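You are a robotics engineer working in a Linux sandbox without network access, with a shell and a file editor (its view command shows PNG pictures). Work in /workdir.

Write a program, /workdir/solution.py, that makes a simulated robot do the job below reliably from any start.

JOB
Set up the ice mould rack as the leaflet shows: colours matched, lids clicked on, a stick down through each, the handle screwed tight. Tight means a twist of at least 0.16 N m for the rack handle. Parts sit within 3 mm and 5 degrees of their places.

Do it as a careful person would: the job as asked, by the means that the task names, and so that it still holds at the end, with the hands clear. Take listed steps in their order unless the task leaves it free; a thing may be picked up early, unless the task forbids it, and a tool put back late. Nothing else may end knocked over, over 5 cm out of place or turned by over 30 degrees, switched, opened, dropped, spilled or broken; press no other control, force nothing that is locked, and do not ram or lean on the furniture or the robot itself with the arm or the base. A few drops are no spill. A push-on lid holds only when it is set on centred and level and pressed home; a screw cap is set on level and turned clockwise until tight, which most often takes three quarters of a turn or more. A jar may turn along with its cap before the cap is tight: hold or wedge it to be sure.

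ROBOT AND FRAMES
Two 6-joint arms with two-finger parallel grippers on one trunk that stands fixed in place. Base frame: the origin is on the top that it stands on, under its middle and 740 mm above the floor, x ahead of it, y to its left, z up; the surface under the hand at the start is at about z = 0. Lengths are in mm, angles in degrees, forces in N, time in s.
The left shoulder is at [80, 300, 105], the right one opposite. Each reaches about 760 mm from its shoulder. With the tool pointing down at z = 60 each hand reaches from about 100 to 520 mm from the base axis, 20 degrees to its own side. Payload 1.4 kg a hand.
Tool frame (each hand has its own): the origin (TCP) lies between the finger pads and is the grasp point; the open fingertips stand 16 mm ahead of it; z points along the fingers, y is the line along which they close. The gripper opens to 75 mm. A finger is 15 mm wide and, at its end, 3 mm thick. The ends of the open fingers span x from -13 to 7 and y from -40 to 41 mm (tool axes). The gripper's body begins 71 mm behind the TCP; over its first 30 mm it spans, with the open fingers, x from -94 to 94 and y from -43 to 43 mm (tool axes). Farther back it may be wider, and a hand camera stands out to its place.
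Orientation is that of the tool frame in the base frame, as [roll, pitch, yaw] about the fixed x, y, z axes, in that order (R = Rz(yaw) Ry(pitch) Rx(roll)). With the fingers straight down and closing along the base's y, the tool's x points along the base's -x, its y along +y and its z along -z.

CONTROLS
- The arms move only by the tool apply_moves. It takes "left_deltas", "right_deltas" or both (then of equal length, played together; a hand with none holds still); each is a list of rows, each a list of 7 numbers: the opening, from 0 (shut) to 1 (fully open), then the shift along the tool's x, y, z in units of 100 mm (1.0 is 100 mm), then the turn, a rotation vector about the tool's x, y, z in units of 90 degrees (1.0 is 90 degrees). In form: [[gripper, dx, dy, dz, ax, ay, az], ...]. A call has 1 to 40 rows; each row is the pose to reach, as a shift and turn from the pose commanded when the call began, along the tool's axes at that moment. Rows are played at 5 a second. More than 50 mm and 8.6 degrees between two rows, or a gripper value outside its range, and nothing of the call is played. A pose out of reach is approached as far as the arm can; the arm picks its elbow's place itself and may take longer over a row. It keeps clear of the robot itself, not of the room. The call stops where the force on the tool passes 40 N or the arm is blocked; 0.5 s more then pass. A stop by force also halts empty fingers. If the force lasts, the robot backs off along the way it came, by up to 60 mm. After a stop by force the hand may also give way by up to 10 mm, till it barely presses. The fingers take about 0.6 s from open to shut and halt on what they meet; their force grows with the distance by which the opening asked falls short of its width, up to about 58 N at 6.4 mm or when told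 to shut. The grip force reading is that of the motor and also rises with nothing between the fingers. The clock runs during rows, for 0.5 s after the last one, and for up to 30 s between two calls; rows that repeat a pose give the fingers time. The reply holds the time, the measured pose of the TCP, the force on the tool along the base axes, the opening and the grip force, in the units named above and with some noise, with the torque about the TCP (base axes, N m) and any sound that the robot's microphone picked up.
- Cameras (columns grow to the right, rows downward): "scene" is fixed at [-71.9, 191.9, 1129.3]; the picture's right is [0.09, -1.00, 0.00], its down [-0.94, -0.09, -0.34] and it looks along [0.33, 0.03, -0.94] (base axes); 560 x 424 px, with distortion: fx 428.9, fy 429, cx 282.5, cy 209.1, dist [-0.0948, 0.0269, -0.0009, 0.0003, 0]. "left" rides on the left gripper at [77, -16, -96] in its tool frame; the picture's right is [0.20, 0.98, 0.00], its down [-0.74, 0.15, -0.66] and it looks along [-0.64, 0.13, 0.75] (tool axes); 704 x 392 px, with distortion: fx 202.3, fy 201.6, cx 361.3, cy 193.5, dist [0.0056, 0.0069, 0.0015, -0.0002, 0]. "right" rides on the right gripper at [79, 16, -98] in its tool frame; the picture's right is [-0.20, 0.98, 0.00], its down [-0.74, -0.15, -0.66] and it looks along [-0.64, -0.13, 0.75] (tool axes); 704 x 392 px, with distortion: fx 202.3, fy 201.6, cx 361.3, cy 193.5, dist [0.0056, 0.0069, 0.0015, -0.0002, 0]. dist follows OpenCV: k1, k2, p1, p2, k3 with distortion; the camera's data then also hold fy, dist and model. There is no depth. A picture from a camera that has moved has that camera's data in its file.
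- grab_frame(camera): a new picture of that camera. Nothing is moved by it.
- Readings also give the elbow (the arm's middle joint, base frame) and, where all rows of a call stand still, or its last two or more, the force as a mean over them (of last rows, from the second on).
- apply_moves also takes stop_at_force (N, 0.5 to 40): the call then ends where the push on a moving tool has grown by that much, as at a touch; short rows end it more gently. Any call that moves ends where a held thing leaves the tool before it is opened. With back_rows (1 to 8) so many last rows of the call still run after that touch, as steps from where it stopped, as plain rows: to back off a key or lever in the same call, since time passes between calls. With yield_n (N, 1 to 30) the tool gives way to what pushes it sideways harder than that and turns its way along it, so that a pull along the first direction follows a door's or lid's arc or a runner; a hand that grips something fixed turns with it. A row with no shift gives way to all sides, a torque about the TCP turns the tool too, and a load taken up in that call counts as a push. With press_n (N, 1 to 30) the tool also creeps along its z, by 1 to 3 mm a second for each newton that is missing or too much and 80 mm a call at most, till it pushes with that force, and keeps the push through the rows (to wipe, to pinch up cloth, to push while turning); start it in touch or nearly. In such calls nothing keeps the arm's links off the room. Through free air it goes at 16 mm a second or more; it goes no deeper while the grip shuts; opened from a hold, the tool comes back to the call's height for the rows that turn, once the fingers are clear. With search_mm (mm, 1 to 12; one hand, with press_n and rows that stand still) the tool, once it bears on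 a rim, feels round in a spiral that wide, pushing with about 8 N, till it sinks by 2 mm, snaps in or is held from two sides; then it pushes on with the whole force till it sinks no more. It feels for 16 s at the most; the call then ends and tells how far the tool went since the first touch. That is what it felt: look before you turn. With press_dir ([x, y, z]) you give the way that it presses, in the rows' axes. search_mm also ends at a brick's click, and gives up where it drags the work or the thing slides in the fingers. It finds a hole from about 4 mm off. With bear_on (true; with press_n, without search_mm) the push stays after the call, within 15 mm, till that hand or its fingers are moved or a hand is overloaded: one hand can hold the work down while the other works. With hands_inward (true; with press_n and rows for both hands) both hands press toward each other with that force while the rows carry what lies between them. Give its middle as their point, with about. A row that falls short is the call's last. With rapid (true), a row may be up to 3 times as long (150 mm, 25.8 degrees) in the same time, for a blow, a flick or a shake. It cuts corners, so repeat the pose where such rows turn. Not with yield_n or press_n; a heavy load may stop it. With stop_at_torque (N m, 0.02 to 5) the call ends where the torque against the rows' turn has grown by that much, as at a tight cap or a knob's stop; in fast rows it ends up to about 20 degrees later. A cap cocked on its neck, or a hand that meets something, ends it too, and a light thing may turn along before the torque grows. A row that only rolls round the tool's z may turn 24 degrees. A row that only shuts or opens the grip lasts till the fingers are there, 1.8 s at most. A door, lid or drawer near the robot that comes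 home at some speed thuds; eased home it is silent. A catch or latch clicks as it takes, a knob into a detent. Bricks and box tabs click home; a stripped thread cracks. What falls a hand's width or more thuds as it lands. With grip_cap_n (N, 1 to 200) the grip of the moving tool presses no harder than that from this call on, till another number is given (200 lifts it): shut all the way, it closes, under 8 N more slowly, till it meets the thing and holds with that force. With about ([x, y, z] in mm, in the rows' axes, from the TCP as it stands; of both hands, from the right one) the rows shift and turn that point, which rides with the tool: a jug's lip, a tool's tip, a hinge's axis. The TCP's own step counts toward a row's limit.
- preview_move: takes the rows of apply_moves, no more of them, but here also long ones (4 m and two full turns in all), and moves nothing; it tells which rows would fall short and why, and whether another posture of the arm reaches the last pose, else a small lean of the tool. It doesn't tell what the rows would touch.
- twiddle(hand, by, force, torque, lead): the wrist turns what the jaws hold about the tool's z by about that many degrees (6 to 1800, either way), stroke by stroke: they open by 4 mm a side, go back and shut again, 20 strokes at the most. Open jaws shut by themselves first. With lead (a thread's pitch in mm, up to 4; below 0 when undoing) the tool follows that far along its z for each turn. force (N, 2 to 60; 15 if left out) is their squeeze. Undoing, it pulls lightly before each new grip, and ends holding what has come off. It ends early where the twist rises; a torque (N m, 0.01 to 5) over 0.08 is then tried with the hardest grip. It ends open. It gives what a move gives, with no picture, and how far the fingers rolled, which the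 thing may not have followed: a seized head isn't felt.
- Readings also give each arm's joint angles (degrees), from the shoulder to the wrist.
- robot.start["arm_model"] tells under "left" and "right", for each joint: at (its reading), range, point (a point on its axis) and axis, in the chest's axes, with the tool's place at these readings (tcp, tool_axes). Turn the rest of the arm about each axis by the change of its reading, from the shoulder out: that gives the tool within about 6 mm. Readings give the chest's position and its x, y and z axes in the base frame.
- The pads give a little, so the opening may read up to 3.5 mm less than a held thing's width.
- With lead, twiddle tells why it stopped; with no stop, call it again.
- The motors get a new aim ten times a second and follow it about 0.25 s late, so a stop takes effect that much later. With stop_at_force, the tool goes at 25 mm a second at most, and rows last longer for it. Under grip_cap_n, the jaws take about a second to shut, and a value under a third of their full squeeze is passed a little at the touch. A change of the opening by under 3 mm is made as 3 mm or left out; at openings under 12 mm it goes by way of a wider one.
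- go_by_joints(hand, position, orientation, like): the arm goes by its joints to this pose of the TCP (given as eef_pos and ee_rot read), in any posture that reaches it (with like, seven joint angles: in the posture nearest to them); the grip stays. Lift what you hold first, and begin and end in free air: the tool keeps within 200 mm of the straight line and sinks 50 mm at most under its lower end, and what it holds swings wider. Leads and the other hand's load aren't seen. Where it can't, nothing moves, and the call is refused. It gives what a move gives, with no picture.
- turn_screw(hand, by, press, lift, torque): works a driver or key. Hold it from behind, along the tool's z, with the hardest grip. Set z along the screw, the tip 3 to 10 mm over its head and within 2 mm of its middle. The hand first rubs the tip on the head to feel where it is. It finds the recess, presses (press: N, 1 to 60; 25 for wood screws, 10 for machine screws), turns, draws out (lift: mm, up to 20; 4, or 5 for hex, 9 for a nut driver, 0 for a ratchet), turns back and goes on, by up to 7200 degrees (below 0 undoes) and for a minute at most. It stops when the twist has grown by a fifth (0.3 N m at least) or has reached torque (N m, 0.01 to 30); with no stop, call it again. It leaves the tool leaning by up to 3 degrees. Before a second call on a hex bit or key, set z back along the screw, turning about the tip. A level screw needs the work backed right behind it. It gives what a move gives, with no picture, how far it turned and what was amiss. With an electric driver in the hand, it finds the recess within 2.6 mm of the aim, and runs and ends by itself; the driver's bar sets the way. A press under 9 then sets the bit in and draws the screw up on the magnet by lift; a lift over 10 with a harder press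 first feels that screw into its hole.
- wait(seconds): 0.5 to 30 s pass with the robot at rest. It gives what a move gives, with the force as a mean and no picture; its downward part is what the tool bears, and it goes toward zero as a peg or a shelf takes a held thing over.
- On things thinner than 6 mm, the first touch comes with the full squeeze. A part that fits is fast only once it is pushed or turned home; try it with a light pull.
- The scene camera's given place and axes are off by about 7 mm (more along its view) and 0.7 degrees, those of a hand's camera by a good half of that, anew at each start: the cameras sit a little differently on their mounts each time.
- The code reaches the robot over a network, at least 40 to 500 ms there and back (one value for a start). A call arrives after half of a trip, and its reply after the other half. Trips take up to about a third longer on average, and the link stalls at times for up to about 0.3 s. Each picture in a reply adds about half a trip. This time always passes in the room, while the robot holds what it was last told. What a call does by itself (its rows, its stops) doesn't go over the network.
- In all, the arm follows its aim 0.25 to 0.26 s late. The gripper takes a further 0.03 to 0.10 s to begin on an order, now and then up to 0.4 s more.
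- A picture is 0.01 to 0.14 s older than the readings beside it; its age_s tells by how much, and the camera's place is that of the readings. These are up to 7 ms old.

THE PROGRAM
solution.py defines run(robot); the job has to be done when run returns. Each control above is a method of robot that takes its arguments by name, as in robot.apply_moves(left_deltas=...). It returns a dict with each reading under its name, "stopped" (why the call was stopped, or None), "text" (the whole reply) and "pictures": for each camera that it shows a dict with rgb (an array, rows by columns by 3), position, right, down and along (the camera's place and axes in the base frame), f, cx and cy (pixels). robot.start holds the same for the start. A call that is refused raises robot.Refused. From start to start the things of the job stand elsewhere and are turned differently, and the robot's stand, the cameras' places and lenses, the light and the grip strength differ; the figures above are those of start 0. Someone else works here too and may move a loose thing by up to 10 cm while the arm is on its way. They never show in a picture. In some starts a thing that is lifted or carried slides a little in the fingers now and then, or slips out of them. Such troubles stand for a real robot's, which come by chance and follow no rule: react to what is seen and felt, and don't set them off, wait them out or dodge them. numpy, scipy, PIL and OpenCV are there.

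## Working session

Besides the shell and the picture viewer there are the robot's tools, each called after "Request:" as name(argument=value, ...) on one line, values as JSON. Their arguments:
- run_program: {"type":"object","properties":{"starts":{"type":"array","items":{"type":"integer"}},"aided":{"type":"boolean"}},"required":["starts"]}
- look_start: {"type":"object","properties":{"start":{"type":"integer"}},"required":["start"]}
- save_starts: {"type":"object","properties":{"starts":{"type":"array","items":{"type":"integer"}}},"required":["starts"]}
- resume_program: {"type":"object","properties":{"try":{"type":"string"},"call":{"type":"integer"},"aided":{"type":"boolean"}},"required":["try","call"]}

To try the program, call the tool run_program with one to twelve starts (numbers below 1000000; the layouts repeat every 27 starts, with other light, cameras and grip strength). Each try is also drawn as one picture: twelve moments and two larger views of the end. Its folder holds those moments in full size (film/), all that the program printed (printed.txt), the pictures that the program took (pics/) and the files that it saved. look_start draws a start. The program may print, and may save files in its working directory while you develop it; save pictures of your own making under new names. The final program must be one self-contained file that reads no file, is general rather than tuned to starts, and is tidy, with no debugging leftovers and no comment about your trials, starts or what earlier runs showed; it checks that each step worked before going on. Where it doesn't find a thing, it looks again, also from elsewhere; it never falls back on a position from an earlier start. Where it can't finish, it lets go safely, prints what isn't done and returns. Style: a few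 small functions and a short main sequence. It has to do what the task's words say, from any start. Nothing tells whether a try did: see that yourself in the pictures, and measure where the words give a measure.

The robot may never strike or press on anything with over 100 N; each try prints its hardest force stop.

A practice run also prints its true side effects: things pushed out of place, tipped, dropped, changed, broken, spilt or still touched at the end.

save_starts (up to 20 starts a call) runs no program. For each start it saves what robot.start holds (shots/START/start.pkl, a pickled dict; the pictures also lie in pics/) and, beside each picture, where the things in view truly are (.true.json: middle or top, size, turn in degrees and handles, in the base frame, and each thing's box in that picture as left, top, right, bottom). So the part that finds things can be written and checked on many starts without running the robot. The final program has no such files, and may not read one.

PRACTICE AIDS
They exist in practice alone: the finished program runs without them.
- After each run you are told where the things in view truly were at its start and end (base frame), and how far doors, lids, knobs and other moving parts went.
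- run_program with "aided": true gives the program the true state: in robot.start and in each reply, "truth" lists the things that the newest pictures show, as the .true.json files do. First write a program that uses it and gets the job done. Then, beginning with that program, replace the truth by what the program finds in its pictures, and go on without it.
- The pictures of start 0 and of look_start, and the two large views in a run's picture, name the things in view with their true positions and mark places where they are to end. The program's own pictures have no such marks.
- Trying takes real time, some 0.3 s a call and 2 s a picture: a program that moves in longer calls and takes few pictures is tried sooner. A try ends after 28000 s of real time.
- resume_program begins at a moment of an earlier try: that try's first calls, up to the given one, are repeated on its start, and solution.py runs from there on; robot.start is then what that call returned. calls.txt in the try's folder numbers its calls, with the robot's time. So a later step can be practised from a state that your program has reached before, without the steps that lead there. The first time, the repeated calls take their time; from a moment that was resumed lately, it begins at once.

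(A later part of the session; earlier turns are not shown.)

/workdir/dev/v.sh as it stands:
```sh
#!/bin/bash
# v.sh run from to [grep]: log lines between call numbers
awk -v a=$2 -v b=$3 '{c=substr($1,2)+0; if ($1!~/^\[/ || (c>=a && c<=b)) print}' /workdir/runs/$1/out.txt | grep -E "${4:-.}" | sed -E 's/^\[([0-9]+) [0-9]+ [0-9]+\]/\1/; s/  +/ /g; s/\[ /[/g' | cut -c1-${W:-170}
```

```bash
cd /workdir/dev/src; cat f_things.py k_scene.py
```

```text
# ---------------------------------------------------------------- the things of the job

KNOB = 105.0  # how far the middle of the handle's knob is from its foot


class Thing:
    """Something whose shape is known. Its own origin is the middle of its foot, and z runs up through it."""

    centre, fewest = 0.0, 20  # the height of its middle; the fewest points of its edges that show it well
    oriented, home_grasps = False, None  # whether orient has been at work; the grasps that it goes home in, if they differ
    sighting = None  # the last picture from near by, where one picture does not tell how far off it is

    def __init__(self, place, colour=None):
        self.place, self.colour = place, colour
        self.hole = None  # where in the rack it has been put
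        self.others = None  # the obstacles that may hide it
        self.score, self.checked = 1.0, False  # how sure it is, and whether it has been seen from near by
        self.failures, self.looks = [], 0  # the tool poses that have not got it home; how often it has been looked for

    def __str__(self):
        return COLOURS[self.colour] + type(self).__name__.lower()

    @classmethod
    def lying(cls, colour, middle, yaw=0.0, tilt=0.0):
        """One that has its middle here and leans by tilt toward yaw."""
        return cls(pose(spin(Z, yaw) @ spin(Y, tilt), middle) @ shift(0, 0, -cls.centre), colour)

    @property
    def middle(self):
        return apply(self.place, self.centre * Z)

    @property
    def tilt(self):
        return tilt_of(self.place)

    def solids(self):
        return [(self.place, solid) for solid in self.bulk]

    def hidden(self, view, points):
        return np.zeros(len(points), bool) if self.others is None else self.others.hide(points, view.eye)

    def marks(self, view, place, reach):
        """Marks on its edges if it had this pose, and how many points of these are in view."""
        marks, step = (np.concatenate(column) for column in zip(*self.edges(view, place, reach)))
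        step[self.hidden(view, apply(place, marks[:, :3]))] = np.nan
        return marks[step > 9], np.isfinite(step).sum()

    def refit(self, views, spread=None, reaches=(8, 5, 3, 2), pivot=None):
        """Moves its edges onto those in the pictures. The spread is for a shift and a turn in the pivot's axes."""
        pivot = shift(self.middle) if pivot is None else pivot
        x, relative = np.zeros(6), inv(pivot) @ self.place
        for reach in reaches:
            marks = [(view, found) for view in views if len(found := self.marks(view, self.place, reach)[0]) >= 4]
            if marks:
                x = solve(lambda x: np.concatenate([misses(view, found, nudged(pivot, x) @ relative) for view, found in marks]),
                          self.freedom() if spread is None else spread, reach / 2, x, 2)
                self.place = nudged(pivot, x) @ relative

    def agreement(self, view):
        """The share of its visible edges that the picture has, when it may be shifted a little."""
        marks, count = self.marks(view, self.place, 3)
        off = misses(view, marks, self.place) - grid(*[np.arange(-2, 2.1, 0.5)] * 2).reshape(-1, 2) @ marks[:, 5:].T
        return ramp(abs(off) - 0.3 * view.scale(self.middle), 1.3, 0.5).sum(1).max() / max(count, self.fewest)

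    def likeness(self, views):
        """How well the pictures that show its place agree that it is there, from 0 to 1; None if none does."""
        scores = [ramp(colouring, 0, 0.7) * self.agreement(view) for view in views if (colouring := self.colouring(view)) is not None]
        return np.mean(sorted(scores)[len(scores) // 3:]) if scores else None

    def orient(self, view):
        """Makes out what only a picture from near by shows."""

    def goes_home(self, grip, width):
        """Whether it can be put in its place with this grip."""
        return True

    def search(self, view, places):
        """Moves it to the one of these poses that lays its silhouette on the most steps in the picture."""
        points, uv, normal = self.silhouette(view, self.place, 90)
        uv = view.project(apply(places, points))
        steps = np.linalg.norm(view.colours(uv + 1.2 * normal) - view.colours(uv - 1.2 * normal), axis=-1)
        self.place = places[np.nan_to_num(ramp(steps, 8, 30), nan=0.4).sum(1).argmax()]

    def silhouette(self, view, place, count):
        """The outlines of its convex pieces, without what lies within another piece."""
        pieces = [outline(view, place, corners, count // (2 if n else 1)) for n, corners in enumerate(self.pieces)]
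        points, uv, normal = (np.vstack(column) for column in zip(*pieces))
        keep = np.ones(len(uv), bool)
        for _, rim, out in pieces:
            if len(rim) and len(pieces) > 1:
                keep &= (uv @ out.T - (rim * out).sum(1)).max(1) > -0.5
        return points[keep], uv[keep], normal[keep]

    def tinted(self, view):
        return lambda rgb: np.dstack([rgb, 120 * view.tint(rgb, self.colour)])


class Plastic(Thing):
    """A mould or a lid."""

    def holes(self):
        return np.flatnonzero(Rack.hole_colours == self.colour)

    def edges(self, view, place, reach):
        """Steps along its rim, and along its silhouette except where the rim or the rack's colour would mislead."""
        radius, height, sign = self.rim
        eye = unit(apply(inv(place), view.eye) - height * Z)
        all_round = sign < 0 and reach <= 3 and eye[2] > 0.25
        points, uv, normal = self.silhouette(view, place, 64)
        marks, step = edge_marks(view, points, uv, normal, reach, self.tinted(view) if reach > 2 else None)
        if self.hole is not None:
            step[view.tint(view.colours(uv + normal * (reach + 1)), self.colour) > 0.4] = np.nan
        yield marks, np.where(all_round & (points[:, 2] > height - 8), np.nan, step)
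        points, uv, normal = outline(view, place, circle(radius, height, 64), 48)
        keep = all_round | (eye[2] > 0.25) & (points @ unit(eye * (1, 1, 0)) > 0.3 * radius)
        marks, step = edge_marks(view, points[keep], uv[keep], normal[keep], reach, brightness, sign)
        yield marks, 1.7 * step

    def colouring(self, view):
        """How much more its inside has its colour than its surroundings do; None if too little of it is in view."""
        points, uv, normal = outline(view, self.place, self.pieces[0][::2], 24)
        seen = ~self.hidden(view, apply(self.place, points))
        if seen.sum() < 8:
            return None
        inward = (uv[seen].mean(0) - uv[seen]) * np.array([0.2, 0.55])[:, None, None]
        *inside, around = view.tint(view.colours(uv[seen] + np.r_[inward, [normal[seen] * (1.5 + 2 * view.scale(self.middle))]]), self.colour)
        if np.isfinite(inside).sum() < 16:
            return None
        return np.nanmean(inside) - (self.hole is None) * np.nansum(around) / max(np.isfinite(around).sum(), 1)


class Mould(Plastic):
    centre, focus, height, rim = 37.0, 37.0, 70.0, (22.8, 70, -1)
    seat, release, rises = 6.0, 8.0, (25, 54)
    pieces = [np.r_[circle(17.5, -1, 64), circle(24, 70, 64)]]
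    bulk = [(0, 0, 17.5, 24.5, 0, 70)]
    balls = beads((0, 0, 14, 22), (0, 0, 58, 28), count=2)
    grasps = ([Grasp(pinch(62, 6, lean), ANY_WAY, 48, 66, 10, abs(lean) / 15) for lean in range(-60, 61, 12)]
              + [Grasp(pinch(50, 10, side * lean), ANY_WAY, 45, 66, 10, lean / 15) for lean in (72, 85, 100, 115, 130) for side in (-1, 1)])

    def rests(self, spot, azimuth):
        """How it can be left on a spot of the table: standing, or lying with its mouth sideways or toward the arm."""
        return [shift(spot)] + [self.lying(None, spot + 21 * Z, azimuth + yaw, 84.5).place for yaw in (95, 180, -95)]

    def freedom(self):
        return [20, 20, 4, 0.3, 0.3, 0.01] if self.tilt < 10 else [20, 20, 4, 6, 6, 12]


class Lid(Plastic):
    """A cap, and on it a boss with a funnel to the slot, which lies along x."""

    centre, focus, height, rim = 10.0, 10.0, 25.0, (27.3, 11, 1)
    seat, release, rises = 68.5, 68.5, (25, 26)
    pieces = [drum(27.3, 0, 11), box((-10, -5.8, 11), (10, 5.8, height))]
    bulk = [(0, 0, 27.3, 27.3, 0, 11), (10, 5.8, 0, 0, 11, height)]
    balls = np.c_[circle(22, 6, 12), np.full(12, 8)]
    by_boss = [Grasp(pinch(11 + abs(lean) / 10, 16, lean, turn), EITHER_WAY, width, width + 20, 20, abs(lean) / 10 + turn / 60)
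               for lean in range(-40, 31, 10) for turn, width in ((0, 11.5), (90, 20))]
    by_skirt = [Grasp(pinch(3.5 + abs(lean) / 8, 16, lean), ANY_WAY, 54.5, 72, 10, 3 + abs(lean) / 10) for lean in (-40, -25, -10, 10, 25)]
    grasps = by_boss + by_skirt
    home_grasps = by_boss + [NO_GRASP] * len(by_skirt)

    def goes_home(self, grip, width):
        return width < 30

    def rests(self, spot, azimuth):
        return [level_pose(*spot[:2], yaw, spot[2]) for yaw in (0, 45, 90, 135)]

    def freedom(self):
        return [20, 20, 4, 4, 4, 4 if self.oriented else 0.01]

    def edges(self, view, place, reach):
        yield from super().edges(view, place, reach)
        if self.oriented and reach <= 3:
            for corners in (self.pieces[1], self.pieces[1][1::2]):
                yield edge_marks(view, *outline(view, place, corners, 20), 2)

    def orient(self, view):
        """Turns it so that the boss's top is brighter than the funnel and the surroundings."""
        def frame(half_length, half_width, z):
            return np.r_[grid(np.linspace(-half_length, half_length, 7), (-half_width, half_width), [z]).reshape(-1, 3),
                         grid((-half_length, half_length), (-half_width / 3, half_width / 3), [z]).reshape(-1, 3)]
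        zones = np.r_[frame(5, 0.7, self.height - 2), frame(8.7, 4.6, self.height), frame(11.7, 7.4, self.height)]
        weights = np.repeat([-1, 1.6, -0.6], len(zones) // 3)
        places = self.place @ pose(spin(Z, np.arange(0, 180, 4))[:, None], grid(*[np.linspace(-2, 2, 7)] * 2, [0]).reshape(-1, 3))
        scores = np.nan_to_num(np.log(brightness(view.at(apply(places, zones))) + 10) @ weights)
        self.place, self.oriented = places[scores.max(1).argmax(), 24], True
        self.refit([view], None, (2, 2))


class Stick(Thing):
    """Its width lies along x."""

    centre, focus, height, fewest = 57.0, 82.0, 114.0, 6
    seat, release, rises = 9.0, 66.0, (34, 37)
    spine = np.outer(np.arange(5, 111, 3), Z)
    bulk = [(5, 1, 0, 0, 0, height)]
    balls = beads((0, 0, 4, 6), (0, 0, 110, 6), count=10)
    grasps = [Grasp(pinch(height, 8, lean), EITHER_WAY, 2, 24, 20, abs(lean) / 20 + abs(height - 58) / 20)
              for lean in range(-60, 61, 10) for height in (48, 58, 72, 90)]

    def holes(self):
        return range(6)

    def rests(self, spot, azimuth):
        return []

    def freedom(self):
        return [10, 10, 1.5 if self.sighting is None else 5, 0.5, 0.5, 0.01]

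    def orient(self, view):
        self.sighting = view

    def edges(self, view, place, reach):
        """The strip along its middle line, and steps at its two ends."""
        points, uv, normal = line(view, place, self.spine, Z)
        half = sum(abs(((view.project(apply(place, points + side)) - uv) * normal).sum(1, keepdims=True)) for side in (5 * X, Y))
        yield edge_marks(view, points, uv, normal, reach, half=np.maximum(half, 1.2))
        points, uv, normal = line(view, place, np.repeat([0 * Z, self.height * Z], 3, 0), Z)
        yield edge_marks(view, points, uv, normal[:, ::-1] * (1, -1), reach)

    def colouring(self, view):
        points = apply(self.place, self.spine)
        pale = view.tint(view.at(points[~self.hidden(view, points)]), PALE)
        return np.nanmean(pale) if np.isfinite(pale).sum() >= 4 else None


class Handle(Thing):
    """A steel socket, a rod and a black knob, which counts as its middle."""

    centre, focus, height = KNOB, 80.0, 116.0
    seat, release, rises, squeeze = 50.0, 54.0, (30, 22), 30
    pieces = [drum(15.2, 95, 116), drum(7, 0, 19), drum(3.9, 19, 95)]
    bulk = [(0, 0, 7, 5, 0, 95), (0, 0, 16, 16, 95, 116)]
    balls = np.r_[beads((0, 0, 6, 9), (0, 0, 88, 7), count=7), [(0, 0, KNOB, 19)]]
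    grasps = ([Grasp(pinch(KNOB, 8, lean), ANY_WAY, 31, 50, 30, abs(abs(lean) - 70) / 15) for lean in (-60, -72, -85, -100, 60, 72, 85, 100)]
              + [Grasp(pinch(65, 13, lean), ANY_WAY, 8, 24, 30, 9) for lean in (-100, -85, -70, 70, 85, 100)])
    home_grasps = [Grasp(pinch(KNOB, 4, -22), ANY_WAY, 31, 50, 30)] * 3 + [NO_GRASP] * 11

    def holes(self):
        return [6]

    def goes_home(self, grip, width):
        """It has to be held from above, with its socket in the camera's view."""
        return -40 < lean_of(grip) < -4

    def rests(self, spot, azimuth):
        return [self.lying(None, spot + 16 * Z + spin(Z, yaw) @ (50 * X), yaw, 85).place for yaw in azimuth + np.array([-90, -45, 0, 45, 90])]

    def freedom(self):
        return [20, 20, 0.3, 0.5, 0.5, 12] if self.oriented else [20, 20, 4, 3, 3, 12]

    def orient(self, view):
        """Lays it on the table or on a board, whichever the picture shows round its knob."""
        knob = view.project(self.middle)
        around = view.at(view.on_level(knob, 20) * (1, 1, 0) + circle(30, BOARD / 2))
        pale = np.nansum(view.tint(around, PALE)) / (np.nansum(view.woodiness(around)) + 1)
        self.place = self.lying(None, view.on_level(knob, 16 + BOARD * ramp(pale, 0.3, 0.7)), heading(self.place[:3, 2]), 85).place
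        self.oriented = True
        self.refit([view], None, (5, 3, 2))

    def edges(self, view, place, reach):
        yield edge_marks(view, *self.silhouette(view, place, 60), reach, self.tinted(view))

    @staticmethod
    def rod_scores(view, places):
        """For each of these poses, how much of the rod is grey with wood to both sides of it; NaN if it is out of view."""
        axis = apply(places, np.outer(np.arange(36, 88, 5), Z))
        aside = 11 * unit(np.cross(axis - view.eye, places[..., None, :3, 2]))
        scores = greyness(view.at(axis)) * np.sqrt(view.woodiness(view.at(axis - aside)) * view.woodiness(view.at(axis + aside)))
        seen = np.isfinite(scores).sum(-1)
        return np.where(seen > 5, np.nansum(scores, -1) / np.maximum(seen, 1), np.nan)

    def colouring(self, view):
        score = (self.rod_scores(view, self.place) if self.middle[2] < 45 else 1) * greyness(view.at(self.middle + circle(7, n=6))).mean()
        return score if np.isfinite(score) else None


class Holder(Thing):
    """The block in which the sticks stand in a row along x, on a board."""

    slots = np.arange(-2.5, 3) * 36
    bulk = [(112, 14, 0, 0, -BOARD, 30)]


class Rack(Thing):
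    """Its y runs from the green holes to the purple ones."""

    centre, fewest, stud_top = 48.0, 60, 62.0
    holes = np.array([[x, y, 48.0] for y in (76, 0, -76) for x in (46, -46)])
    hole_colours = np.repeat([PURPLE, ORANGE, GREEN], 2)
    bulk = [(83, 118, 0, 0, 0, centre), (0, 0, 8, 5, centre, stud_top)]

    def seat_for(self, part, hole, z):
        """The pose of a part in this hole, or on the stud, with its foot so high."""
        return self.place @ level_pose(*np.r_[self.holes, [Z]][hole, :2], 90, z)

    def freedom(self):
        return [8, 8, 1.5, 0.01, 0.01, 2]

    def edges(self, view, place, reach):
        """Steps in colourfulness at both edges of the rings round its holes."""
        for hole, colour in zip(self.holes, self.hole_colours):
            for radius, side in ((30.7, 1), (23.2, -1)):
                points, uv, normal = outline(view, place, hole + circle(radius, n=96))
                marks, step = edge_marks(view, points, uv, normal * side, reach, chroma, 1)
                yield marks, step * (hue(view.colours(marks[:, 3:5] - 1.5 * marks[:, 5:]), colour) > 0.5)

    def colouring(self, view):
        return 1.0


# ---------------------------------------------------------------- the scene

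JOB = {Mould: 6, Lid: 6, Stick: 6, Handle: 1}
SURE = 0.55
TIGHT = 0.42  # the twist as read, in N m, that leaves the handle well over its 0.16 N m in spite of the joints' friction
UNSEEN = [(shift(0, 0, 0), (900, 1200, 0, 0, 0, 126)), (shift(600, 0, 0), (110, 1200, 0, 0, 0, 400))]


class Scene:
    """What is known of the arms and of the things on the table."""

    def __init__(self, robot):
        self.arms = [Arm(robot, "left"), Arm(robot, "right")]
        self.workers = []  # the arms whose errors are known
        self.fixed, self.things = MAST + UNSEEN, []
        self.table = self.rack = self.holder = None
        self.doubted = []  # the places of the parts that have been looked for again
        self.sweeps = 0  # how often all the table has been looked over again

    def other(self, arm):
        return self.arms[arm is self.arms[0]]

    def nearest_arm(self, point):
        return min(self.workers, key=lambda arm: np.linalg.norm(point - arm.base))

    def loose(self, kinds=tuple(JOB)):
        return [thing for thing in self.things if isinstance(thing, kinds) and thing.hole is None]

    def seated(self, kind=Thing):
        return {thing.hole: thing for thing in self.things if isinstance(thing, kind) and thing.hole is not None}

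    def due(self):
        """The kind of part that the leaflet asks for next, or None."""
        return next((kind for kind, count in JOB.items() if len(self.seated(kind)) < count), None)

    def free_holes(self, part):
        return [hole for hole in part.holes() if hole not in self.seated(type(part))]

    def solids(self, *without):
        return self.fixed + [solid for thing in self.things if thing not in without for solid in thing.solids()]

    def obstacles(self, arm, *without):
        """What this arm has to keep clear of while the other one rests."""
        return Obstacles(self.solids(arm.held, *without) + self.other(arm).solids(), self.table)

    def park(self, arm):
        if abs(arm.q - arm.rest).max() > 3:
            arm.travel(arm.tool_at(arm.rest), self.obstacles(arm))

    def go(self, arm, T):
        self.park(self.other(arm))
        arm.travel(T, self.obstacles(arm))

    def look_at(self, arm, point, R, distance=85):
        for T in viewpoints(arm, point, R, self.obstacles(arm), distance)[:9:2]:
            with suppress(NoWay):
                self.go(arm, T)
                return arm.look()
        raise NoWay("there is no place to look from")

    def views_from(self, arm, tools):
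        """Pictures from those of these tool poses that can be reached."""
        views = []
        for T in tools:
            with suppress(Trouble):
                self.go(arm, T)
                views.append(arm.look())
        return views

    def look_round(self, arm, point):
        """Pictures of a point's surroundings from high above, with the hand turned three ways."""
        if not arm.held:
            arm.shut(10)
        views = []
        for roll in (-80, 0, 80):
            with suppress(Trouble):
                views.append(self.look_at(arm, np.r_[point[:2], 40], leaning(heading(point - arm.base), 12, roll), 150))
        return views

    def examine(self, thing, views, *options):
        """Fits a thing to these pictures, and tells how well it matches them."""
        thing.others = Obstacles(self.solids(thing))
        before = thing.place
        thing.refit(views, *options)
        if thing is self.rack:
            thing.place, after = before, thing.place
            self.move_rack(after)
        return thing.likeness(views) or 0

    def move_rack(self, place):
        for part in self.things:
            if part.hole is not None:
                part.place = place @ inv(self.rack.place) @ part.place
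        self.rack.place = place

    def update_parts(self, views, colours, near=None):
        """Replaces the loose parts of these colours by those that the pictures show, near one point or everywhere."""
        def within(point):
            return near is None or np.linalg.norm((point - near)[:2]) < 150
        former = [thing for thing in self.loose() if thing.colour in colours and within(thing.middle)]
        self.things = [thing for thing in self.things if thing not in former]
        racked = Obstacles(self.rack.solids())
        found = find_parts(views, colours, Obstacles(self.solids()), lambda spot: within(spot) and racked.distance(spot, 9) > 0)
        for part in former:
            missed = part.score > SURE and all(np.linalg.norm(part.middle - other.middle) > 38 for other in found)
            if missed and (near is None or np.linalg.norm(part.middle - near) > 38):
                part.score, part.checked = SURE, False
                found.append(part)
        self.things += found
        self.table.forget(Obstacles(MAST + [solid for thing in self.things if thing.score > SURE for solid in thing.solids()]))

    def update_sticks(self, views):
        """Finds the holder, and the sticks that are left in it."""
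        left = self.loose(Stick)
        slots = [apply(inv(self.holder.place), stick.middle)[0] for stick in left] if self.holder else Holder.slots
        self.things = [thing for thing in self.things if thing not in (self.holder, *left)]
        self.holder = Holder(search_holder(views, slots), PALE)
        self.things += [self.holder] + [Stick(self.holder.place @ shift(slot * X), PALE) for slot in slots]
```

```bash
cd /workdir/dev; cat x_dev.py e20.py e23.py h.py; cat src/l_survey.py
```

```text
# ---- development hooks
import pickle, time, os, traceback, io
OUT = open('out.txt', 'w')
np.set_printoptions(precision=1, suppress=True, linewidth=220)
VIEWS = []; TRUTH = [None]
CALLS = [0]; T0 = time.time(); CLOCK = [0]
def log(*a): print(f'[{CALLS[0]} {CLOCK[0]:.0f} {time.process_time():.0f}]', *[f'{x:.2f}' if isinstance(x, (float, np.floating)) else x for x in a], file=OUT, flush=True)
class Spy:
    def __init__(s, robot): s.robot = robot; s.start = robot.start; s.Refused = robot.Refused
    def __getattr__(s, name):
        f = getattr(s.robot, name)
        def call(**kw):
            o = f(**kw); CALLS[0] += 1; CLOCK[0] = o.get('clock', CLOCK[0])
            if 'truth' in o: TRUTH[0] = o['truth']
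            extra = [l for l in o['text'].split('\n') if l and not l.startswith(('left_', 'right_', 'clock', 'chest')) and 'joints allow' not in l]
            if name != 'grab_frame' and (extra or o.get('stopped')): log('   >>', name, o.get('stopped'), ' | '.join(extra)[:400])
            return o
        return call
_look = Arm.look
def look(self):
    v = _look(self); v.call = CALLS[0]
    e = dict(hand=self.hand, call=CALLS[0], q=v.q, width=v.width, focal=v.focal, centre=v.centre, dist=v.dist, errors=self.errors.copy(),
             held=None if self.held is None else (type(self.held).__name__, self.held.colour, self.grip.copy()))
    with open('views.pkl', 'ab') as f: pickle.dump(e, f)
    return v
Arm.look = look
CLASSES = dict(Arm=Arm, Scene=Scene, Table=Table, Mould=Mould, Lid=Lid, Stick=Stick, Handle=Handle, Rack=Rack, Holder=Holder, Obstacles=Obstacles)
class Saver(pickle.Pickler):
    def persistent_id(s, o):
        if isinstance(o, Spy): return 'robot'
        if isinstance(o, type) and o.__name__ in CLASSES: return o.__name__
def truths(point, within=30):
    T = TRUTH[0]
    if T is None: return ''
    T = T['things'] if isinstance(T, dict) else T
    return ' | '.join(f"{t['name'].split()[-1]} {t['centre']} y{t.get('yaw')} t{t.get('tilt')}" for t in T if 'centre' in t and np.hypot(*(np.array(t['centre'][:2]) - point[:2])) < within).replace('.0', '')
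def checkpoint(scene):
    if scene.table is None: return
    for t in scene.things: t.others = None
    sights = [t.sighting for t in scene.things]
    for t in scene.things: t.sighting = None
    tb = scene.table; keep = tb.points, tb.field, [a.reply for a in scene.arms], [a.wood for a in scene.arms]; tb.points = tb.field = None
    for a in scene.arms: a.reply = None; a.wood = a.wood[-2000:]
    with open(f'cp{CALLS[0]}.pkl', 'wb') as f: Saver(f, 2).dump(scene)
    tb.points, tb.field = keep[:2]
    for t, v in zip(scene.things, sights): t.sighting = v
    for a, r, w in zip(scene.arms, *keep[2:]): a.reply = r; a.wood = w
def restore(robot, run, call):
    class Loader(pickle.Unpickler):
        def persistent_load(s, k): return robot if k == 'robot' else CLASSES[k]
    scene = Loader(open(f'/workdir/runs/{run}/cp{call}.pkl', 'rb')).load(); tb = scene.table
    tb.points = tb.CORNER + tb.CELL * grid(*map(range, (*tb.SIZE, tb.LEVELS))); tb.forget(Obstacles(MAST)); CALLS[0] = call
    scene.__dict__.setdefault('sweeps', 0)
    for t in scene.things: t.__dict__.setdefault('looks', 0)
    for a in scene.arms: a.__dict__.setdefault('squeeze', 20)
    if robot:
        for a in scene.arms: a.read(robot.start)
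    return scene
def brief(scene):
    for a in scene.workers: log(a.hand, a.errors)
    log('rack', scene.rack.place[:2, 3], heading(scene.rack.place[:3, 0]), 'holder', scene.holder.place[:2, 3], heading(scene.holder.place[:3, 0]))
    log(' | '.join(f'{p} {p.middle.round().astype(int)} t{p.tilt:.0f} {p.score:.2f}' for p in scene.loose((Mould, Lid, Handle))))
def run(robot):
    scene = Scene(Spy(robot))
    try:
        survey(scene); brief(scene); log('leaflet', apply(inv(scene.rack.place), scene.fixed[-1][0][:3, 3]))
        assemble(scene); checkpoint(scene); retire(scene)
        log('ALL DONE' if scene.due() is None else 'GAVE UP')
    except Exception: log(traceback.format_exc())
    checkpoint(scene)
def hook(arm, tool, way, tilt=12):
    foot = apply(tool, arm.grip[:3, 3])
    def at(lean, aside, height):
        return shift(foot + aside * way + height * Z) @ pose(spin(np.cross(Z, way), lean)) @ shift(-foot) @ tool
    arm.straight(at(tilt, 3.5, 18)); arm.settle(at(tilt, 3.5, 18), arm.grip[:3, 3])
    out = []
    for stage in ((tilt, 3.5, 8), (tilt, -3, 7), (0, -2.5, 4), (0, 0, -2)):
        arm.straight(at(*stage), free=False, mm=4)
        out += [apply(arm.tool, arm.grip[:3, 3]) - foot, arm.force]
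    return out
def run(robot):
    robot = Spy(robot); scene = restore(robot, '026_start117', 299); arm = [a for a in scene.arms if a.held][0]; part = arm.held
    try:
        hole, tool = destination(scene, arm, None)
        view = arm.look(); feel_grip(scene, arm, view); seat = scene.rack.seat_for(part, hole, 66)
        hole, tool = destination(scene, arm, hole)
        tool = aim_at(scene, arm, hole, tool); tool = shift(np.r_[scene.rack.seat_for(part, hole, 66)[:2, 3] - (tool @ arm.grip)[:2, 3], 0]) @ tool
        log('tool', tool[:3, :3].round(1).tolist(), arm.joints_for(tool))
        for off in ((0, 0, 0), (1.5, 0, 0), (0, 1.5, 0), (-1.5, 0, 0), (0, -1.5, 0), (0, 3, 0), (-3, 0, 0)):
            log('plain', off, lower(arm, shift(off) @ tool, 12, -2)); arm.straight(up(14) @ tool)
        for way in (X, Y):
            for off in ((0, 0, 0), (3, 0, 0), (0, 3, 0), (-3, 0, 0), (0, -3, 0), (3, -3, 0)):
                o = hook(arm, shift(off) @ tool, way)
                log('hook', way, off, *o[::2], o[-1]); arm.straight(up(18) @ tool)
                if 'snap' in arm.heard: return
        arm.look(); log(truths(seat[:3, 3]))
    except Exception: log(traceback.format_exc())
"""offline harness"""
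import pickle,sys,glob,json,time,os
for f in sorted(glob.glob('/workdir/dev/src/[a-w]_*.py')): exec(compile(open(f).read(),f,'exec'))
np.set_printoptions(precision=2,suppress=True,linewidth=200)
def read_pose(o,h):
    r,p,y=o[h+'_ee_rot']; return pose(spin(Z,y)@spin(Y,p)@spin(X,r),o[h+'_eef_pos'])
def load(run):
    d=pickle.load(open(f'/workdir/runs/{run}/log.pkl','rb')); st=d['start']; arms={}
    for h in ('left','right'):
        a=ArmModel([60,300 if h=='left' else -300,105],read_pose(st,h),inv(read_pose(st,h))@camera_pose(st['pictures'][h])); a.hand=h; a.wood=np.ones(1); arms[h]=a
    views=[]
    for e in d['log']:
        a=arms[e['cam']]; a.q=inverse(a.base,e['T']); a.width=e['grip']; v=View(e['pic'],a); v.tag=e['tag']; v.e=e; views.append(v)
    return st,arms,views
def show(ims,out='/workdir/dev/a.png',cols=2,sc=1,flip=False):
    ims=[cv2.resize(np.ascontiguousarray(i[::-1,::-1] if flip else i),None,fx=sc,fy=sc,interpolation=cv2.INTER_CUBIC if sc>1 else cv2.INTER_AREA) for i in ims]
    H=max(i.shape[0] for i in ims);W=max(i.shape[1] for i in ims); o=np.zeros((-(-len(ims)//cols)*H,cols*W,3),np.uint8)
    for k,i in enumerate(ims): o[k//cols*H:k//cols*H+i.shape[0],k%cols*W:k%cols*W+i.shape[1]]=i
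    cv2.imwrite(out,o[...,::-1])
def big(v,sc): return cv2.resize(v.pixels[...,:3].copy(),None,fx=sc,fy=sc,interpolation=cv2.INTER_CUBIC)
def dots(im,uv,c=(255,255,0),sc=1,r=0):
    for p in np.reshape(uv,(-1,2)):
        if np.isfinite(p).all() and abs(p).max()<5000: cv2.circle(im,tuple(np.int32(np.round((p+.5)*sc-.5)).tolist()),r,c,-1)
RUNS7=[f'007_start{s}' for s in (1,2,3,6,8,11,14,15,16,17,21,24)]
def truth(s):
    out={}
    for f in glob.glob(f'/workdir/shots/{s}/pics/*.true.json'):
        for t in json.load(open(f))['things']: out[(t['name'],tuple(t['centre']))]=t
    return list(out.values())
def loaded(run):
    st,arms,V=load(run); E,rack=pickle.load(open(f'/workdir/runs/{run}/cal.pkl','rb'))
    for h,a in arms.items(): a.errors=E[h]
    for v in V: v.place()
    return st,arms,V,rack
def state(run):
    d=pickle.load(open(f'/workdir/runs/{run}/state.pkl','rb')); arms={}
    for h in ('left','right'):
        a=Arm.__new__(Arm); a.held=None; a.__dict__.update(d['arms'][h]); arms[h]=a
    files=[f for f in sorted(glob.glob(f'/workdir/runs/{run}/pics/*.png'),key=lambda f:int(os.path.basename(f).split('_')[0])) if 'scene' not in f and not os.path.basename(f).startswith('000')]
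    files=files[len(files)-len(d['views']):]; V=[]
    for e,f in zip(d['views'],files):
        a=arms[e['hand']]; assert e['hand'] in f; q,w=a.q,a.width; a.q,a.width=e['q'],e['width']
        v=View(dict(rgb=cv2.imread(f)[...,::-1].copy(),f=e['focal'][0],fy=e['focal'][1],cx=e['centre'][0],cy=e['centre'][1],dist=e['dist']),a); v.e=e; v.call=e['call']; V.append(v); a.q,a.width=q,w
    return d,arms,V
def log(*a): pass
def truths(*a): return ''
import copy as _copy
def scene_at(run,call=None):
    cps=sorted(int(os.path.basename(f)[2:-4]) for f in glob.glob(f'/workdir/runs/{run}/cp*.pkl')); c=cps[-1] if call is None else max([cps[0]]+[k for k in cps if k<=call])
    class Loader(pickle.Unpickler):
        def persistent_load(s,k): return None if k=='robot' else globals()[k]
    sc=Loader(open(f'/workdir/runs/{run}/cp{c}.pkl','rb')).load(); tb=sc.table
    tb.points=tb.CORNER+tb.CELL*grid(*map(range,(*tb.SIZE,tb.LEVELS))); tb.forget(Obstacles(MAST))
    sc.__dict__.setdefault('sweeps', 0)
    for t in sc.things: t.__dict__.setdefault('looks', 0)
    for a in sc.arms: a.__dict__.setdefault('squeeze', 20)
    return sc
def entries(run):
    out=[]
    with open(f'/workdir/runs/{run}/views.pkl','rb') as f:
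        while True:
            try: out.append(pickle.load(f))
            except EOFError: break
    files=[f for f in sorted(glob.glob(f'/workdir/runs/{run}/pics/*.png'),key=lambda f:int(os.path.basename(f).split('_')[0])) if 'scene' not in f and not os.path.basename(f).startswith('000')]
    files=files[len(files)-len(out):]
    for e,f in zip(out,files): assert e['hand'] in f; e['file']=f
    return out
def view_of(sc,e):
    a=sc.arms[e['hand']=='right']; q,w=a.q,a.width; a.q,a.width=e['q'],e['width']
    v=View(dict(rgb=cv2.imread(e['file'])[...,::-1].copy(),f=e['focal'][0],fy=e['focal'][1],cx=e['centre'][0],cy=e['centre'][1],dist=e['dist']),a); v.e=e; v.call=e['call']; a.q,a.width=q,w
    if e['held']: v.part=globals()[e['held'][0]](v.tool@e['held'][2],e['held'][1]); v.grip=e['held'][2]
    else: v.part=None
    return v
def views_at(run,*calls):
    sc=scene_at(run,calls[0]); return sc,[view_of(sc,e) for e in entries(run) if e['call'] in calls]
def overlay(v,things,sc=3,box=None,marks=True):
    im=big(v,sc)
    for t in things:
        for m,step in t.edges(v,t.place,3):
            if not len(m): continue
            hid=t.hidden(v,apply(t.place,m[:,:3])); dots(im,v.project(apply(t.place,m[~hid,:3])),(0,255,255),sc,1)
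            if marks: dots(im,m[(step>9)&~hid,3:5],(255,0,0),sc,1)
    if box is not None:
        c=np.nan_to_num(v.project(box[0]),nan=200); w,h=box[1:]; x=int(np.clip(c[0]-w/2,0,704-w)); y=int(np.clip(c[1]-h/2,0,392-h)); im=im[y*sc:(y+h)*sc,x*sc:(x+w)*sc]
    return im


# ---------------------------------------------------------------- the first look round

def sweep(scene, arm, offset=0.0):
    """Pictures of all the table that this arm reaches."""
    arm.shut(10)
    azimuths = offset + (np.linspace(-75, 100, 6) if arm.hand == "left" else np.linspace(-40, 60, 4))
    return scene.views_from(arm, [arm.over(a, 230, 172, 5) for a in azimuths] + [arm.over(a, 300, 176, 9, 100) for a in azimuths[::-1]])


def poses_facing(arm, point, obstacles, count, seed):
    """Tool poses, as unlike as can be, from which the hand's camera sees a point well."""
    dice, n = np.random.default_rng(seed), 4000
    R = leaning(heading(point - arm.base) + dice.uniform(-25, 25, n), dice.uniform(0, 40, n), dice.uniform(-105, 105, n), dice.uniform(-25, 25, n))
    distance = dice.uniform(190, 460, n)
    seen_at = arm.mount()[:3, 3] + distance[:, None] * unit(np.c_[dice.uniform(-0.4, -0.15, n), dice.uniform(-0.3, 0.3, n), np.ones(n)])
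    tools = pose(R, point - (R @ seen_at[..., None])[..., 0])
    q = arm.joints_for(tools)
    good = np.flatnonzero(slack(q) > 4)[:700]
    good = good[arm.room(q[good], obstacles, arm.width) > 15]
    good = good[distance[good] < distance[good].min(initial=999) + 90]
    spread, chosen = q[good] / (15, 25, 25, 15, 15, 40), [0]
    for _ in range(min(count, len(good))):
        chosen.append(np.linalg.norm(spread[:, None] - spread[chosen], axis=-1).min(1).argmax())
    return [tools[n] for n in sorted(good[chosen[1:]], key=lambda n: q[n, 5])]


def fit_arm(arm, sightings, rack, rack_spread):
    """The arm's errors and the rack's pose for which all sightings show one level rack, and each one's miss in mm."""
    corners = box((-70, -100, Rack.centre), (70, 100, Rack.centre))[::2]
    seen = [apply(inv(view.camera) @ place, corners) for view, place in sightings]
    q = np.array([view.q for view, _ in sightings])

    def residuals(x):
        cameras = arm.tool_at(q, x[:-3]) @ arm.mount(x[:-3])
        return (apply(inv(cameras) @ rack @ level_pose(*x[-3:]), corners) - seen).ravel()
    spread, x = np.r_[arm.SPREAD, rack_spread], np.r_[arm.errors, 0, 0, 0]
    for scale in (20, 4, 1):
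        x = solve(residuals, spread, scale, x)
    return x[:-3], rack @ level_pose(*x[-3:]), np.linalg.norm(residuals(x).reshape(len(q), -1, 3), axis=-1).mean(1)


def adjust(arm, views, rack, known):
    """Sets the arm's errors from pictures of the empty rack, which is about here, and may be at a known pose. Gives its pose, or None."""
    for slop in (9, 2):
        sightings = [(view, place) for view in views if (place := sight_rack(view, rack, slop)) is not None]
        if len(sightings) < 5:
            return None
        errors, rack, off = fit_arm(arm, sightings, rack, [40, 40, 8])
        if np.sort(off)[-2] > 4:
            return None
        if known is not None and abs(gap(rack, known) / (14, 14, 1, 1, 1, 3)).max() < 1:
            errors, rack, _ = fit_arm(arm, sightings, known, [0.01] * 3)
        arm.errors = errors
        for view in views:
            view.place()
    return rack if sightings[-1][0] in views[-2:] else None


def calibrate(scene, arm, views, known):
    """Finds the arm's errors from pictures of the empty rack, which are added to the views. Gives the rack's pose, or None."""
    for attempt in range(4):
        rack = max((search_rack(view, [0] * 6) for view in views[-8 if attempt else 0:]), key=lambda found: found[0])[1]
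        rack = known if known is not None and not attempt else rack
        fresh = scene.views_from(arm, poses_facing(arm, apply(rack, Rack.centre * Z), scene.obstacles(arm), 8, attempt))
        views += fresh
        if (rack := adjust(arm, fresh, rack, known)) is not None:
            return rack
    return None


def survey(scene):
    """Calibrates the arms on the rack, and finds the things and the free room on the table."""
    for arm in scene.arms:
        arm.straight(shift(arm.tool[:3, 3] + (-10, 0, 45)) @ pose(leaning(arm.q[0], 12)))
    views, rack = [], None
    for arm in scene.arms:
        own = sweep(scene, arm)
        if (found := calibrate(scene, arm, own, rack)) is not None:
            views, rack = views + own, found
            scene.workers.append(arm)
    if rack is None:
        raise Trouble("the rack was not found")
    for view in views:
        view.place()
    scene.rack, scene.table = Rack(rack), Table(views)
    scene.fixed, scene.things = MAST + [scene.table.leaflet(views, rack)], [scene.rack]
    scene.update_sticks(views)
    scene.update_parts(views, (PURPLE, ORANGE, GREEN, STEEL))
```

```bash
cd /workdir/dev; for s in 123 125; do echo == $s; W=230 ./v.sh 030_start$s 0 9999 "PLACED|TROUBLE|hooked|pressed|>>|LOST|sought" | head -90; done
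```

```text
== 123
102 PLACED orange mould 3 [1.2 -0.6 2.4 0.4 1.2 0. ] 0.97 mould [246, 249, 41] y-135 t0
121 PLACED purple mould 1 [-0.1 0.4 2.5 0.1 -0. 0. ] 1.00 mould [244, 326, 41] y-124 t0
140 PLACED green mould 4 [-0.1 1. 1.6 -0.5 -0.1 -0. ] 1.00 mould [336, 174, 41] y-127 t0
163 PLACED purple mould 0 [-0.1 0. 1.2 -0.1 -0.4 -0. ] 1.00 mould [336, 327, 41] y172 t0
183 PLACED orange mould 2 [0.1 0.9 0.8 -0.2 -0.3 0. ] 0.96 mould [336, 251, 41] y30 t0
221 PLACED green mould 5 [-0.9 -0.1 1.3 0.6 1.6 0. ] 1.00 mould [245, 174, 41] y130 t0
239 hooked [0. -0. 3.2] [1.2 -0.1 3.7] [0. 5. 16. 27. 30. 23. 12. 3.]
242 >> apply_moves None heard: snap
242 pressed 26 [-1.5 -0.4 0.2] [0.2 -0.8 19. ]
247 PLACED orange lid 2 [0.6 -0.6 1.2 0.1 -0.3 0. ] 0.90 mould [336, 251, 41] y29 t0 | lid [336, 251, 81] y-90 t0
268 hooked [-0.9 0.3 2.7] [-2.1 -1.7 8.3] [4. 7. 14. 21. 22. 17. 11. 5.]
271 >> apply_moves None heard: snap
271 pressed 26 [-2.6 -2. 0.4] [1.4 -0.4 19.4]
276 PLACED orange lid 3 [-0.8 -0.2 1.5 0.6 -0.4 0. ] 0.80 mould [244, 249, 41] y-135 t0
293 hooked [0.1 0.4 -0.2] [1.6 -0.3 3. ] [-3. 0. 10. 21. 27. 23. 12. 2.]
297 >> apply_moves None heard: snap
297 pressed 32 [0.6 0.1 -3.3] [1. 0.1 25.5]
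302 PLACED purple lid 0 [0.6 -0.2 0.1 0.7 -0. 0. ] 0.87 mould [335, 327, 41] y174 t0 | lid [335, 327, 81] y90 t0
319 hooked [0.2 -0.1 2.9] [1. -1.3 4.1] [8. 14. 23. 29. 28. 21. 13. 7.]
323 >> apply_moves None heard: snap
323 pressed 32 [-2.1 1.9 -2.6] [1.4 -0.7 22.8]
328 PLACED green lid 5 [-0. -0.5 1.5 0.4 0.2 -0. ] 0.89 mould [244, 173, 41] y131 t0
347 hooked [0.3 -1.2 2.6] [0.6 2.8 6.5] [3. 5. 11. 17. 21. 18. 11. 5.]
351 >> apply_moves None heard: snap
351 pressed 32 [-1.4 -1.2 -1.8] [1.6 1.7 23.4]
356 PLACED purple lid 1 [-0.1 0.8 0.6 -0.1 0.1 0. ] 0.89 mould [244, 326, 41] y-125 t0 | lid [244, 326, 81] y90 t0
394 hooked [-0.8 -0. 2.2] [1. 0.2 5.1] [-1. 7. 20. 30. 29. 19. 7. -1.]
398 >> apply_moves None heard: snap
398 pressed 32 [-2.8 -0.2 -1.2] [-0.4 -0.1 24.6]
403 PLACED green lid 4 [0.4 0.2 1.2 -0.4 -0.1 0. ] 0.84 mould [337, 174, 41] y-128 t0
430 PLACED stick 3
448 >> apply_moves stopped in row 2 (left hand): it sank and bears again, or is held from two sides; the commanded pose is now the measured one the left tool went since the first touch: [2.2, -4.6, -39.4] | stopped in row 2 (left 
448 sought -9.28
454 PLACED stick 1
482 PLACED stick 4
508 PLACED stick 2
526 >> apply_moves stopped in row 2 (left hand): it sank and bears again, or is held from two sides; the commanded pose is now the measured one the left tool went since the first touch: [0.3, -1.7, -35.8] | stopped in row 2 (left 
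526 sought -12.70
532 PLACED stick 0
554 >> apply_moves stopped in row 2 (right hand): it sank and bears again, or is held from two sides; the commanded pose is now the measured one the right tool went since the first touch: [2.9, 10.8, -4.0] | stopped in row 2 (righ
554 sought 13.81
555 TROUBLE the stick did not go in
567 >> apply_moves stopped in row 2 (right hand): it sank and bears again, or is held from two sides; the commanded pose is now the measured one the right tool went since the first touch: [5.7, -4.8, -4.0] | stopped in row 2 (righ
567 sought 18.95
568 TROUBLE the stick did not go in
582 >> apply_moves None the right tool went since the first touch: [-3.5, 7.8, -58.8]
582 sought -31.05
588 PLACED stick 5
799 PLACED handle 6
== 125
103 PLACED purple mould 0 [0.6 -0.3 1.2 -0.2 0.2 -0. ] 1.00 mould [345, 322, 41] y36 t0
124 PLACED purple mould 1 [0.1 0.3 3.2 0.1 -0.3 0. ] 1.00 mould [253, 317, 41] y-121 t0
148 PLACED green mould 5 [-1.2 0.4 3.2 -0. -0. 0. ] 0.98 mould [263, 164, 41] y-33 t0
181 PLACED orange mould 3 [1. 0.7 1.5 -0. 0.8 -0. ] 1.00 mould [259, 242, 41] y-29 t0
224 PLACED green mould 4 [-0.3 -1.6 1.8 0.8 0.2 0. ] 1.00 mould [355, 169, 41] y-135 t0
246 PLACED orange mould 2 [-0.5 -1. 1.4 0.4 0.4 -0. ] 1.00 mould [350, 247, 41] y139 t0
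264 hooked [-0.2 0.7 2.3] [1.4 -0.7 4.1] [-1. 8. 22. 31. 31. 21. 8. -1.]
268 >> apply_moves None heard: snap
268 pressed 32 [-1.4 0.3 -2.5] [-0.4 -0.1 23.9]
273 PLACED green lid 4 [-0.1 0.1 1. 0.4 0.1 -0. ] 0.86 mould [355, 171, 41] y-132 t0
295 hooked [-0.3 0.2 2.3] [-2.1 -0.1 5.4] [6. 10. 17. 24. 25. 20. 13. 7.]
299 >> apply_moves None heard: snap
299 pressed 32 [-2.3 -2.3 -1.5] [-0.7 0. 21.5]
304 PLACED orange lid 3 [-0.9 -0.5 1.2 0.7 -0.5 0. ] 0.92 mould [258, 240, 41] y-26 t0 | lid [258, 240, 81] y-87 t0
322 hooked [0.3 -0.9 2.4] [2.2 1.3 4.6] [4. 7. 12. 19. 22. 19. 12. 6.]
326 >> apply_moves None heard: snap
326 pressed 32 [-2.8 0. -3. ] [0.2 -0.3 23.1]
331 PLACED purple lid 1 [0.1 0.5 0.5 -0.2 -0.3 -0. ] 0.88 mould [254, 317, 41] y-122 t0 | lid [254, 317, 81] y92 t0
351 hooked [0.5 0.2 3.1] [1.1 -1.6 3.4] [1. 7. 18. 29. 31. 25. 13. 4.]
354 >> apply_moves None heard: snap
354 pressed 26 [-1.1 -1. -0.5] [0.7 0.2 19.6]
359 PLACED orange lid 2 [-2.6 -1. 0.4 0.1 -0.1 0. ] 0.93 mould [350, 245, 41] y139 t0
380 hooked [0.9 0.6 2.2] [0.4 0.7 6.1] [2. 5. 14. 26. 31. 28. 17. 7.]
383 >> apply_moves None heard: snap
383 pressed 26 [-0.7 -0.9 -1.4] [0.4 0.3 18.1]
388 PLACED purple lid 0 [-1. -1.1 0.7 0.4 -0.6 0. ] 0.90 mould [346, 322, 41] y39 t0 | lid [346, 322, 81] y-87 t0
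487 >> apply_moves stopped in row 2 (right hand): the force on the tool passed its limit at 40 N (the readings are from after the stop); the commanded pose is now the measured one stops so far: 1, the hardest at 40 N | stopped in 
487 TROUBLE stopped in row 2 (right hand): the force on the tool passed its limit at 40 N (the readings are from after the stop); the commanded pose is now the measured one
488 >> apply_moves None stops so far: 1, the hardest at 40 N
490 >> apply_moves None stops so far: 1, the hardest at 40 N
492 >> apply_moves None stops so far: 1, the hardest at 40 N
493 >> apply_moves None stops so far: 1, the hardest at 40 N
494 >> apply_moves None stops so far: 1, the hardest at 40 N
495 >> apply_moves None stops so far: 1, the hardest at 40 N
496 >> apply_moves None stops so far: 1, the hardest at 40 N
497 >> apply_moves None stops so far: 1, the hardest at 40 N
498 >> apply_moves None stops so far: 1, the hardest at 40 N
499 >> apply_moves None stops so far: 1, the hardest at 40 N
500 >> apply_moves None stops so far: 1, the hardest at 40 N
502 >> apply_moves None stops so far: 1, the hardest at 40 N
504 >> apply_moves None stops so far: 1, the hardest at 40 N
505 >> apply_moves None stops so far: 1, the hardest at 40 N
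506 >> apply_moves None stops so far: 1, the hardest at 40 N
507 >> apply_moves None stops so far: 1, the hardest at 40 N
508 >> apply_moves None stops so far: 1, the hardest at 40 N
509 >> apply_moves None stops so far: 1, the hardest at 40 N
510 >> apply_moves None stops so far: 1, the hardest at 40 N
511 >> apply_moves None stops so far: 1, the hardest at 40 N
512 >> apply_moves None stops so far: 1, the hardest at 40 N
512 hooked [2. 1.9 5.4] [1.7 4.8 3.2] [-8. -14. -16. -12. 19. 33. 33. 22.]
512 pressed 8 [2. 1.9 5.4] [1.7 4.8 3.2]
513 >> apply_moves None stops so far: 1, the hardest at 40 N
513 TROUBLE the green lid did not go in
514 >> apply_moves None stops so far: 1, the hardest at 40 N
515 >> apply_moves None stops so far: 1, the hardest at 40 N
517 >> apply_moves None stops so far: 1, the hardest at 40 N
519 >> apply_moves None stops so far: 1, the hardest at 40 N
520 >> apply_moves None stops so far: 1, the hardest at 40 N
521 >> apply_moves None stops so far: 1, the hardest at 40 N
522 >> apply_moves None stops so far: 1, the hardest at 40 N
523 >> apply_moves None stops so far: 1, the hardest at 40 N
524 >> apply_moves None stops so far: 1, the hardest at 40 N
525 >> apply_moves None stops so far: 1, the hardest at 40 N
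525 hooked [1.7 0.3 0.8] [0.6 5. 2.1] [-7. -13. -15. -11. 20. 33. 33. 23.]
526 >> apply_moves None stops so far: 1, the hardest at 40 N
527 >> apply_moves None heard: snap | stops so far: 1, the hardest at 40 N
527 pressed 20 [-1.1 -1.8 -3.7] [0.9 -2.3 12.1]
528 >> apply_moves None stops so far: 1, the hardest at 40 N
529 >> apply_moves None stops so far: 1, the hardest at 40 N
530 >> apply_moves None stops so far: 1, the hardest at 40 N
531 >> apply_moves None stops so far: 1, the hardest at 40 N
532 PLACED green lid 5 [-0.6 0.9 0.8 0.2 0.4 0. ] 0.93 mould [262, 165, 41] y-33 t0
533 >> apply_moves None stops so far: 1, the hardest at 40 N
534 >> apply_moves None stops so far: 1, the hardest at 40 N
536 >> apply_moves None stops so far: 1, the hardest at 40 N
538 >> apply_moves None stops so far: 1, the hardest at 40 N
539 >> apply_moves None stops so far: 1, the hardest at 40 N
540 >> apply_moves None stops so far: 1, the hardest at 40 N
541 >> apply_moves None stops so far: 1, the hardest at 40 N
542 >> apply_moves None stops so far: 1, the hardest at 40 N
543 >> apply_moves None stops so far: 1, the hardest at 40 N
544 >> apply_moves None stops so far: 1, the hardest at 40 N
545 >> apply_moves None stops so far: 1, the hardest at 40 N
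547 >> apply_moves None stops so far: 1, the hardest at 40 N
549 >> apply_moves None stops so far: 1, the hardest at 40 N
550 >> apply_moves None stops so far: 1, the hardest at 40 N
551 >> apply_moves None stops so far: 1, the hardest at 40 N
552 >> apply_moves None stops so far: 1, the hardest at 40 N
553 >> apply_moves None stops so far: 1, the hardest at 40 N
554 >> apply_moves None stops so far: 1, the hardest at 40 N
```

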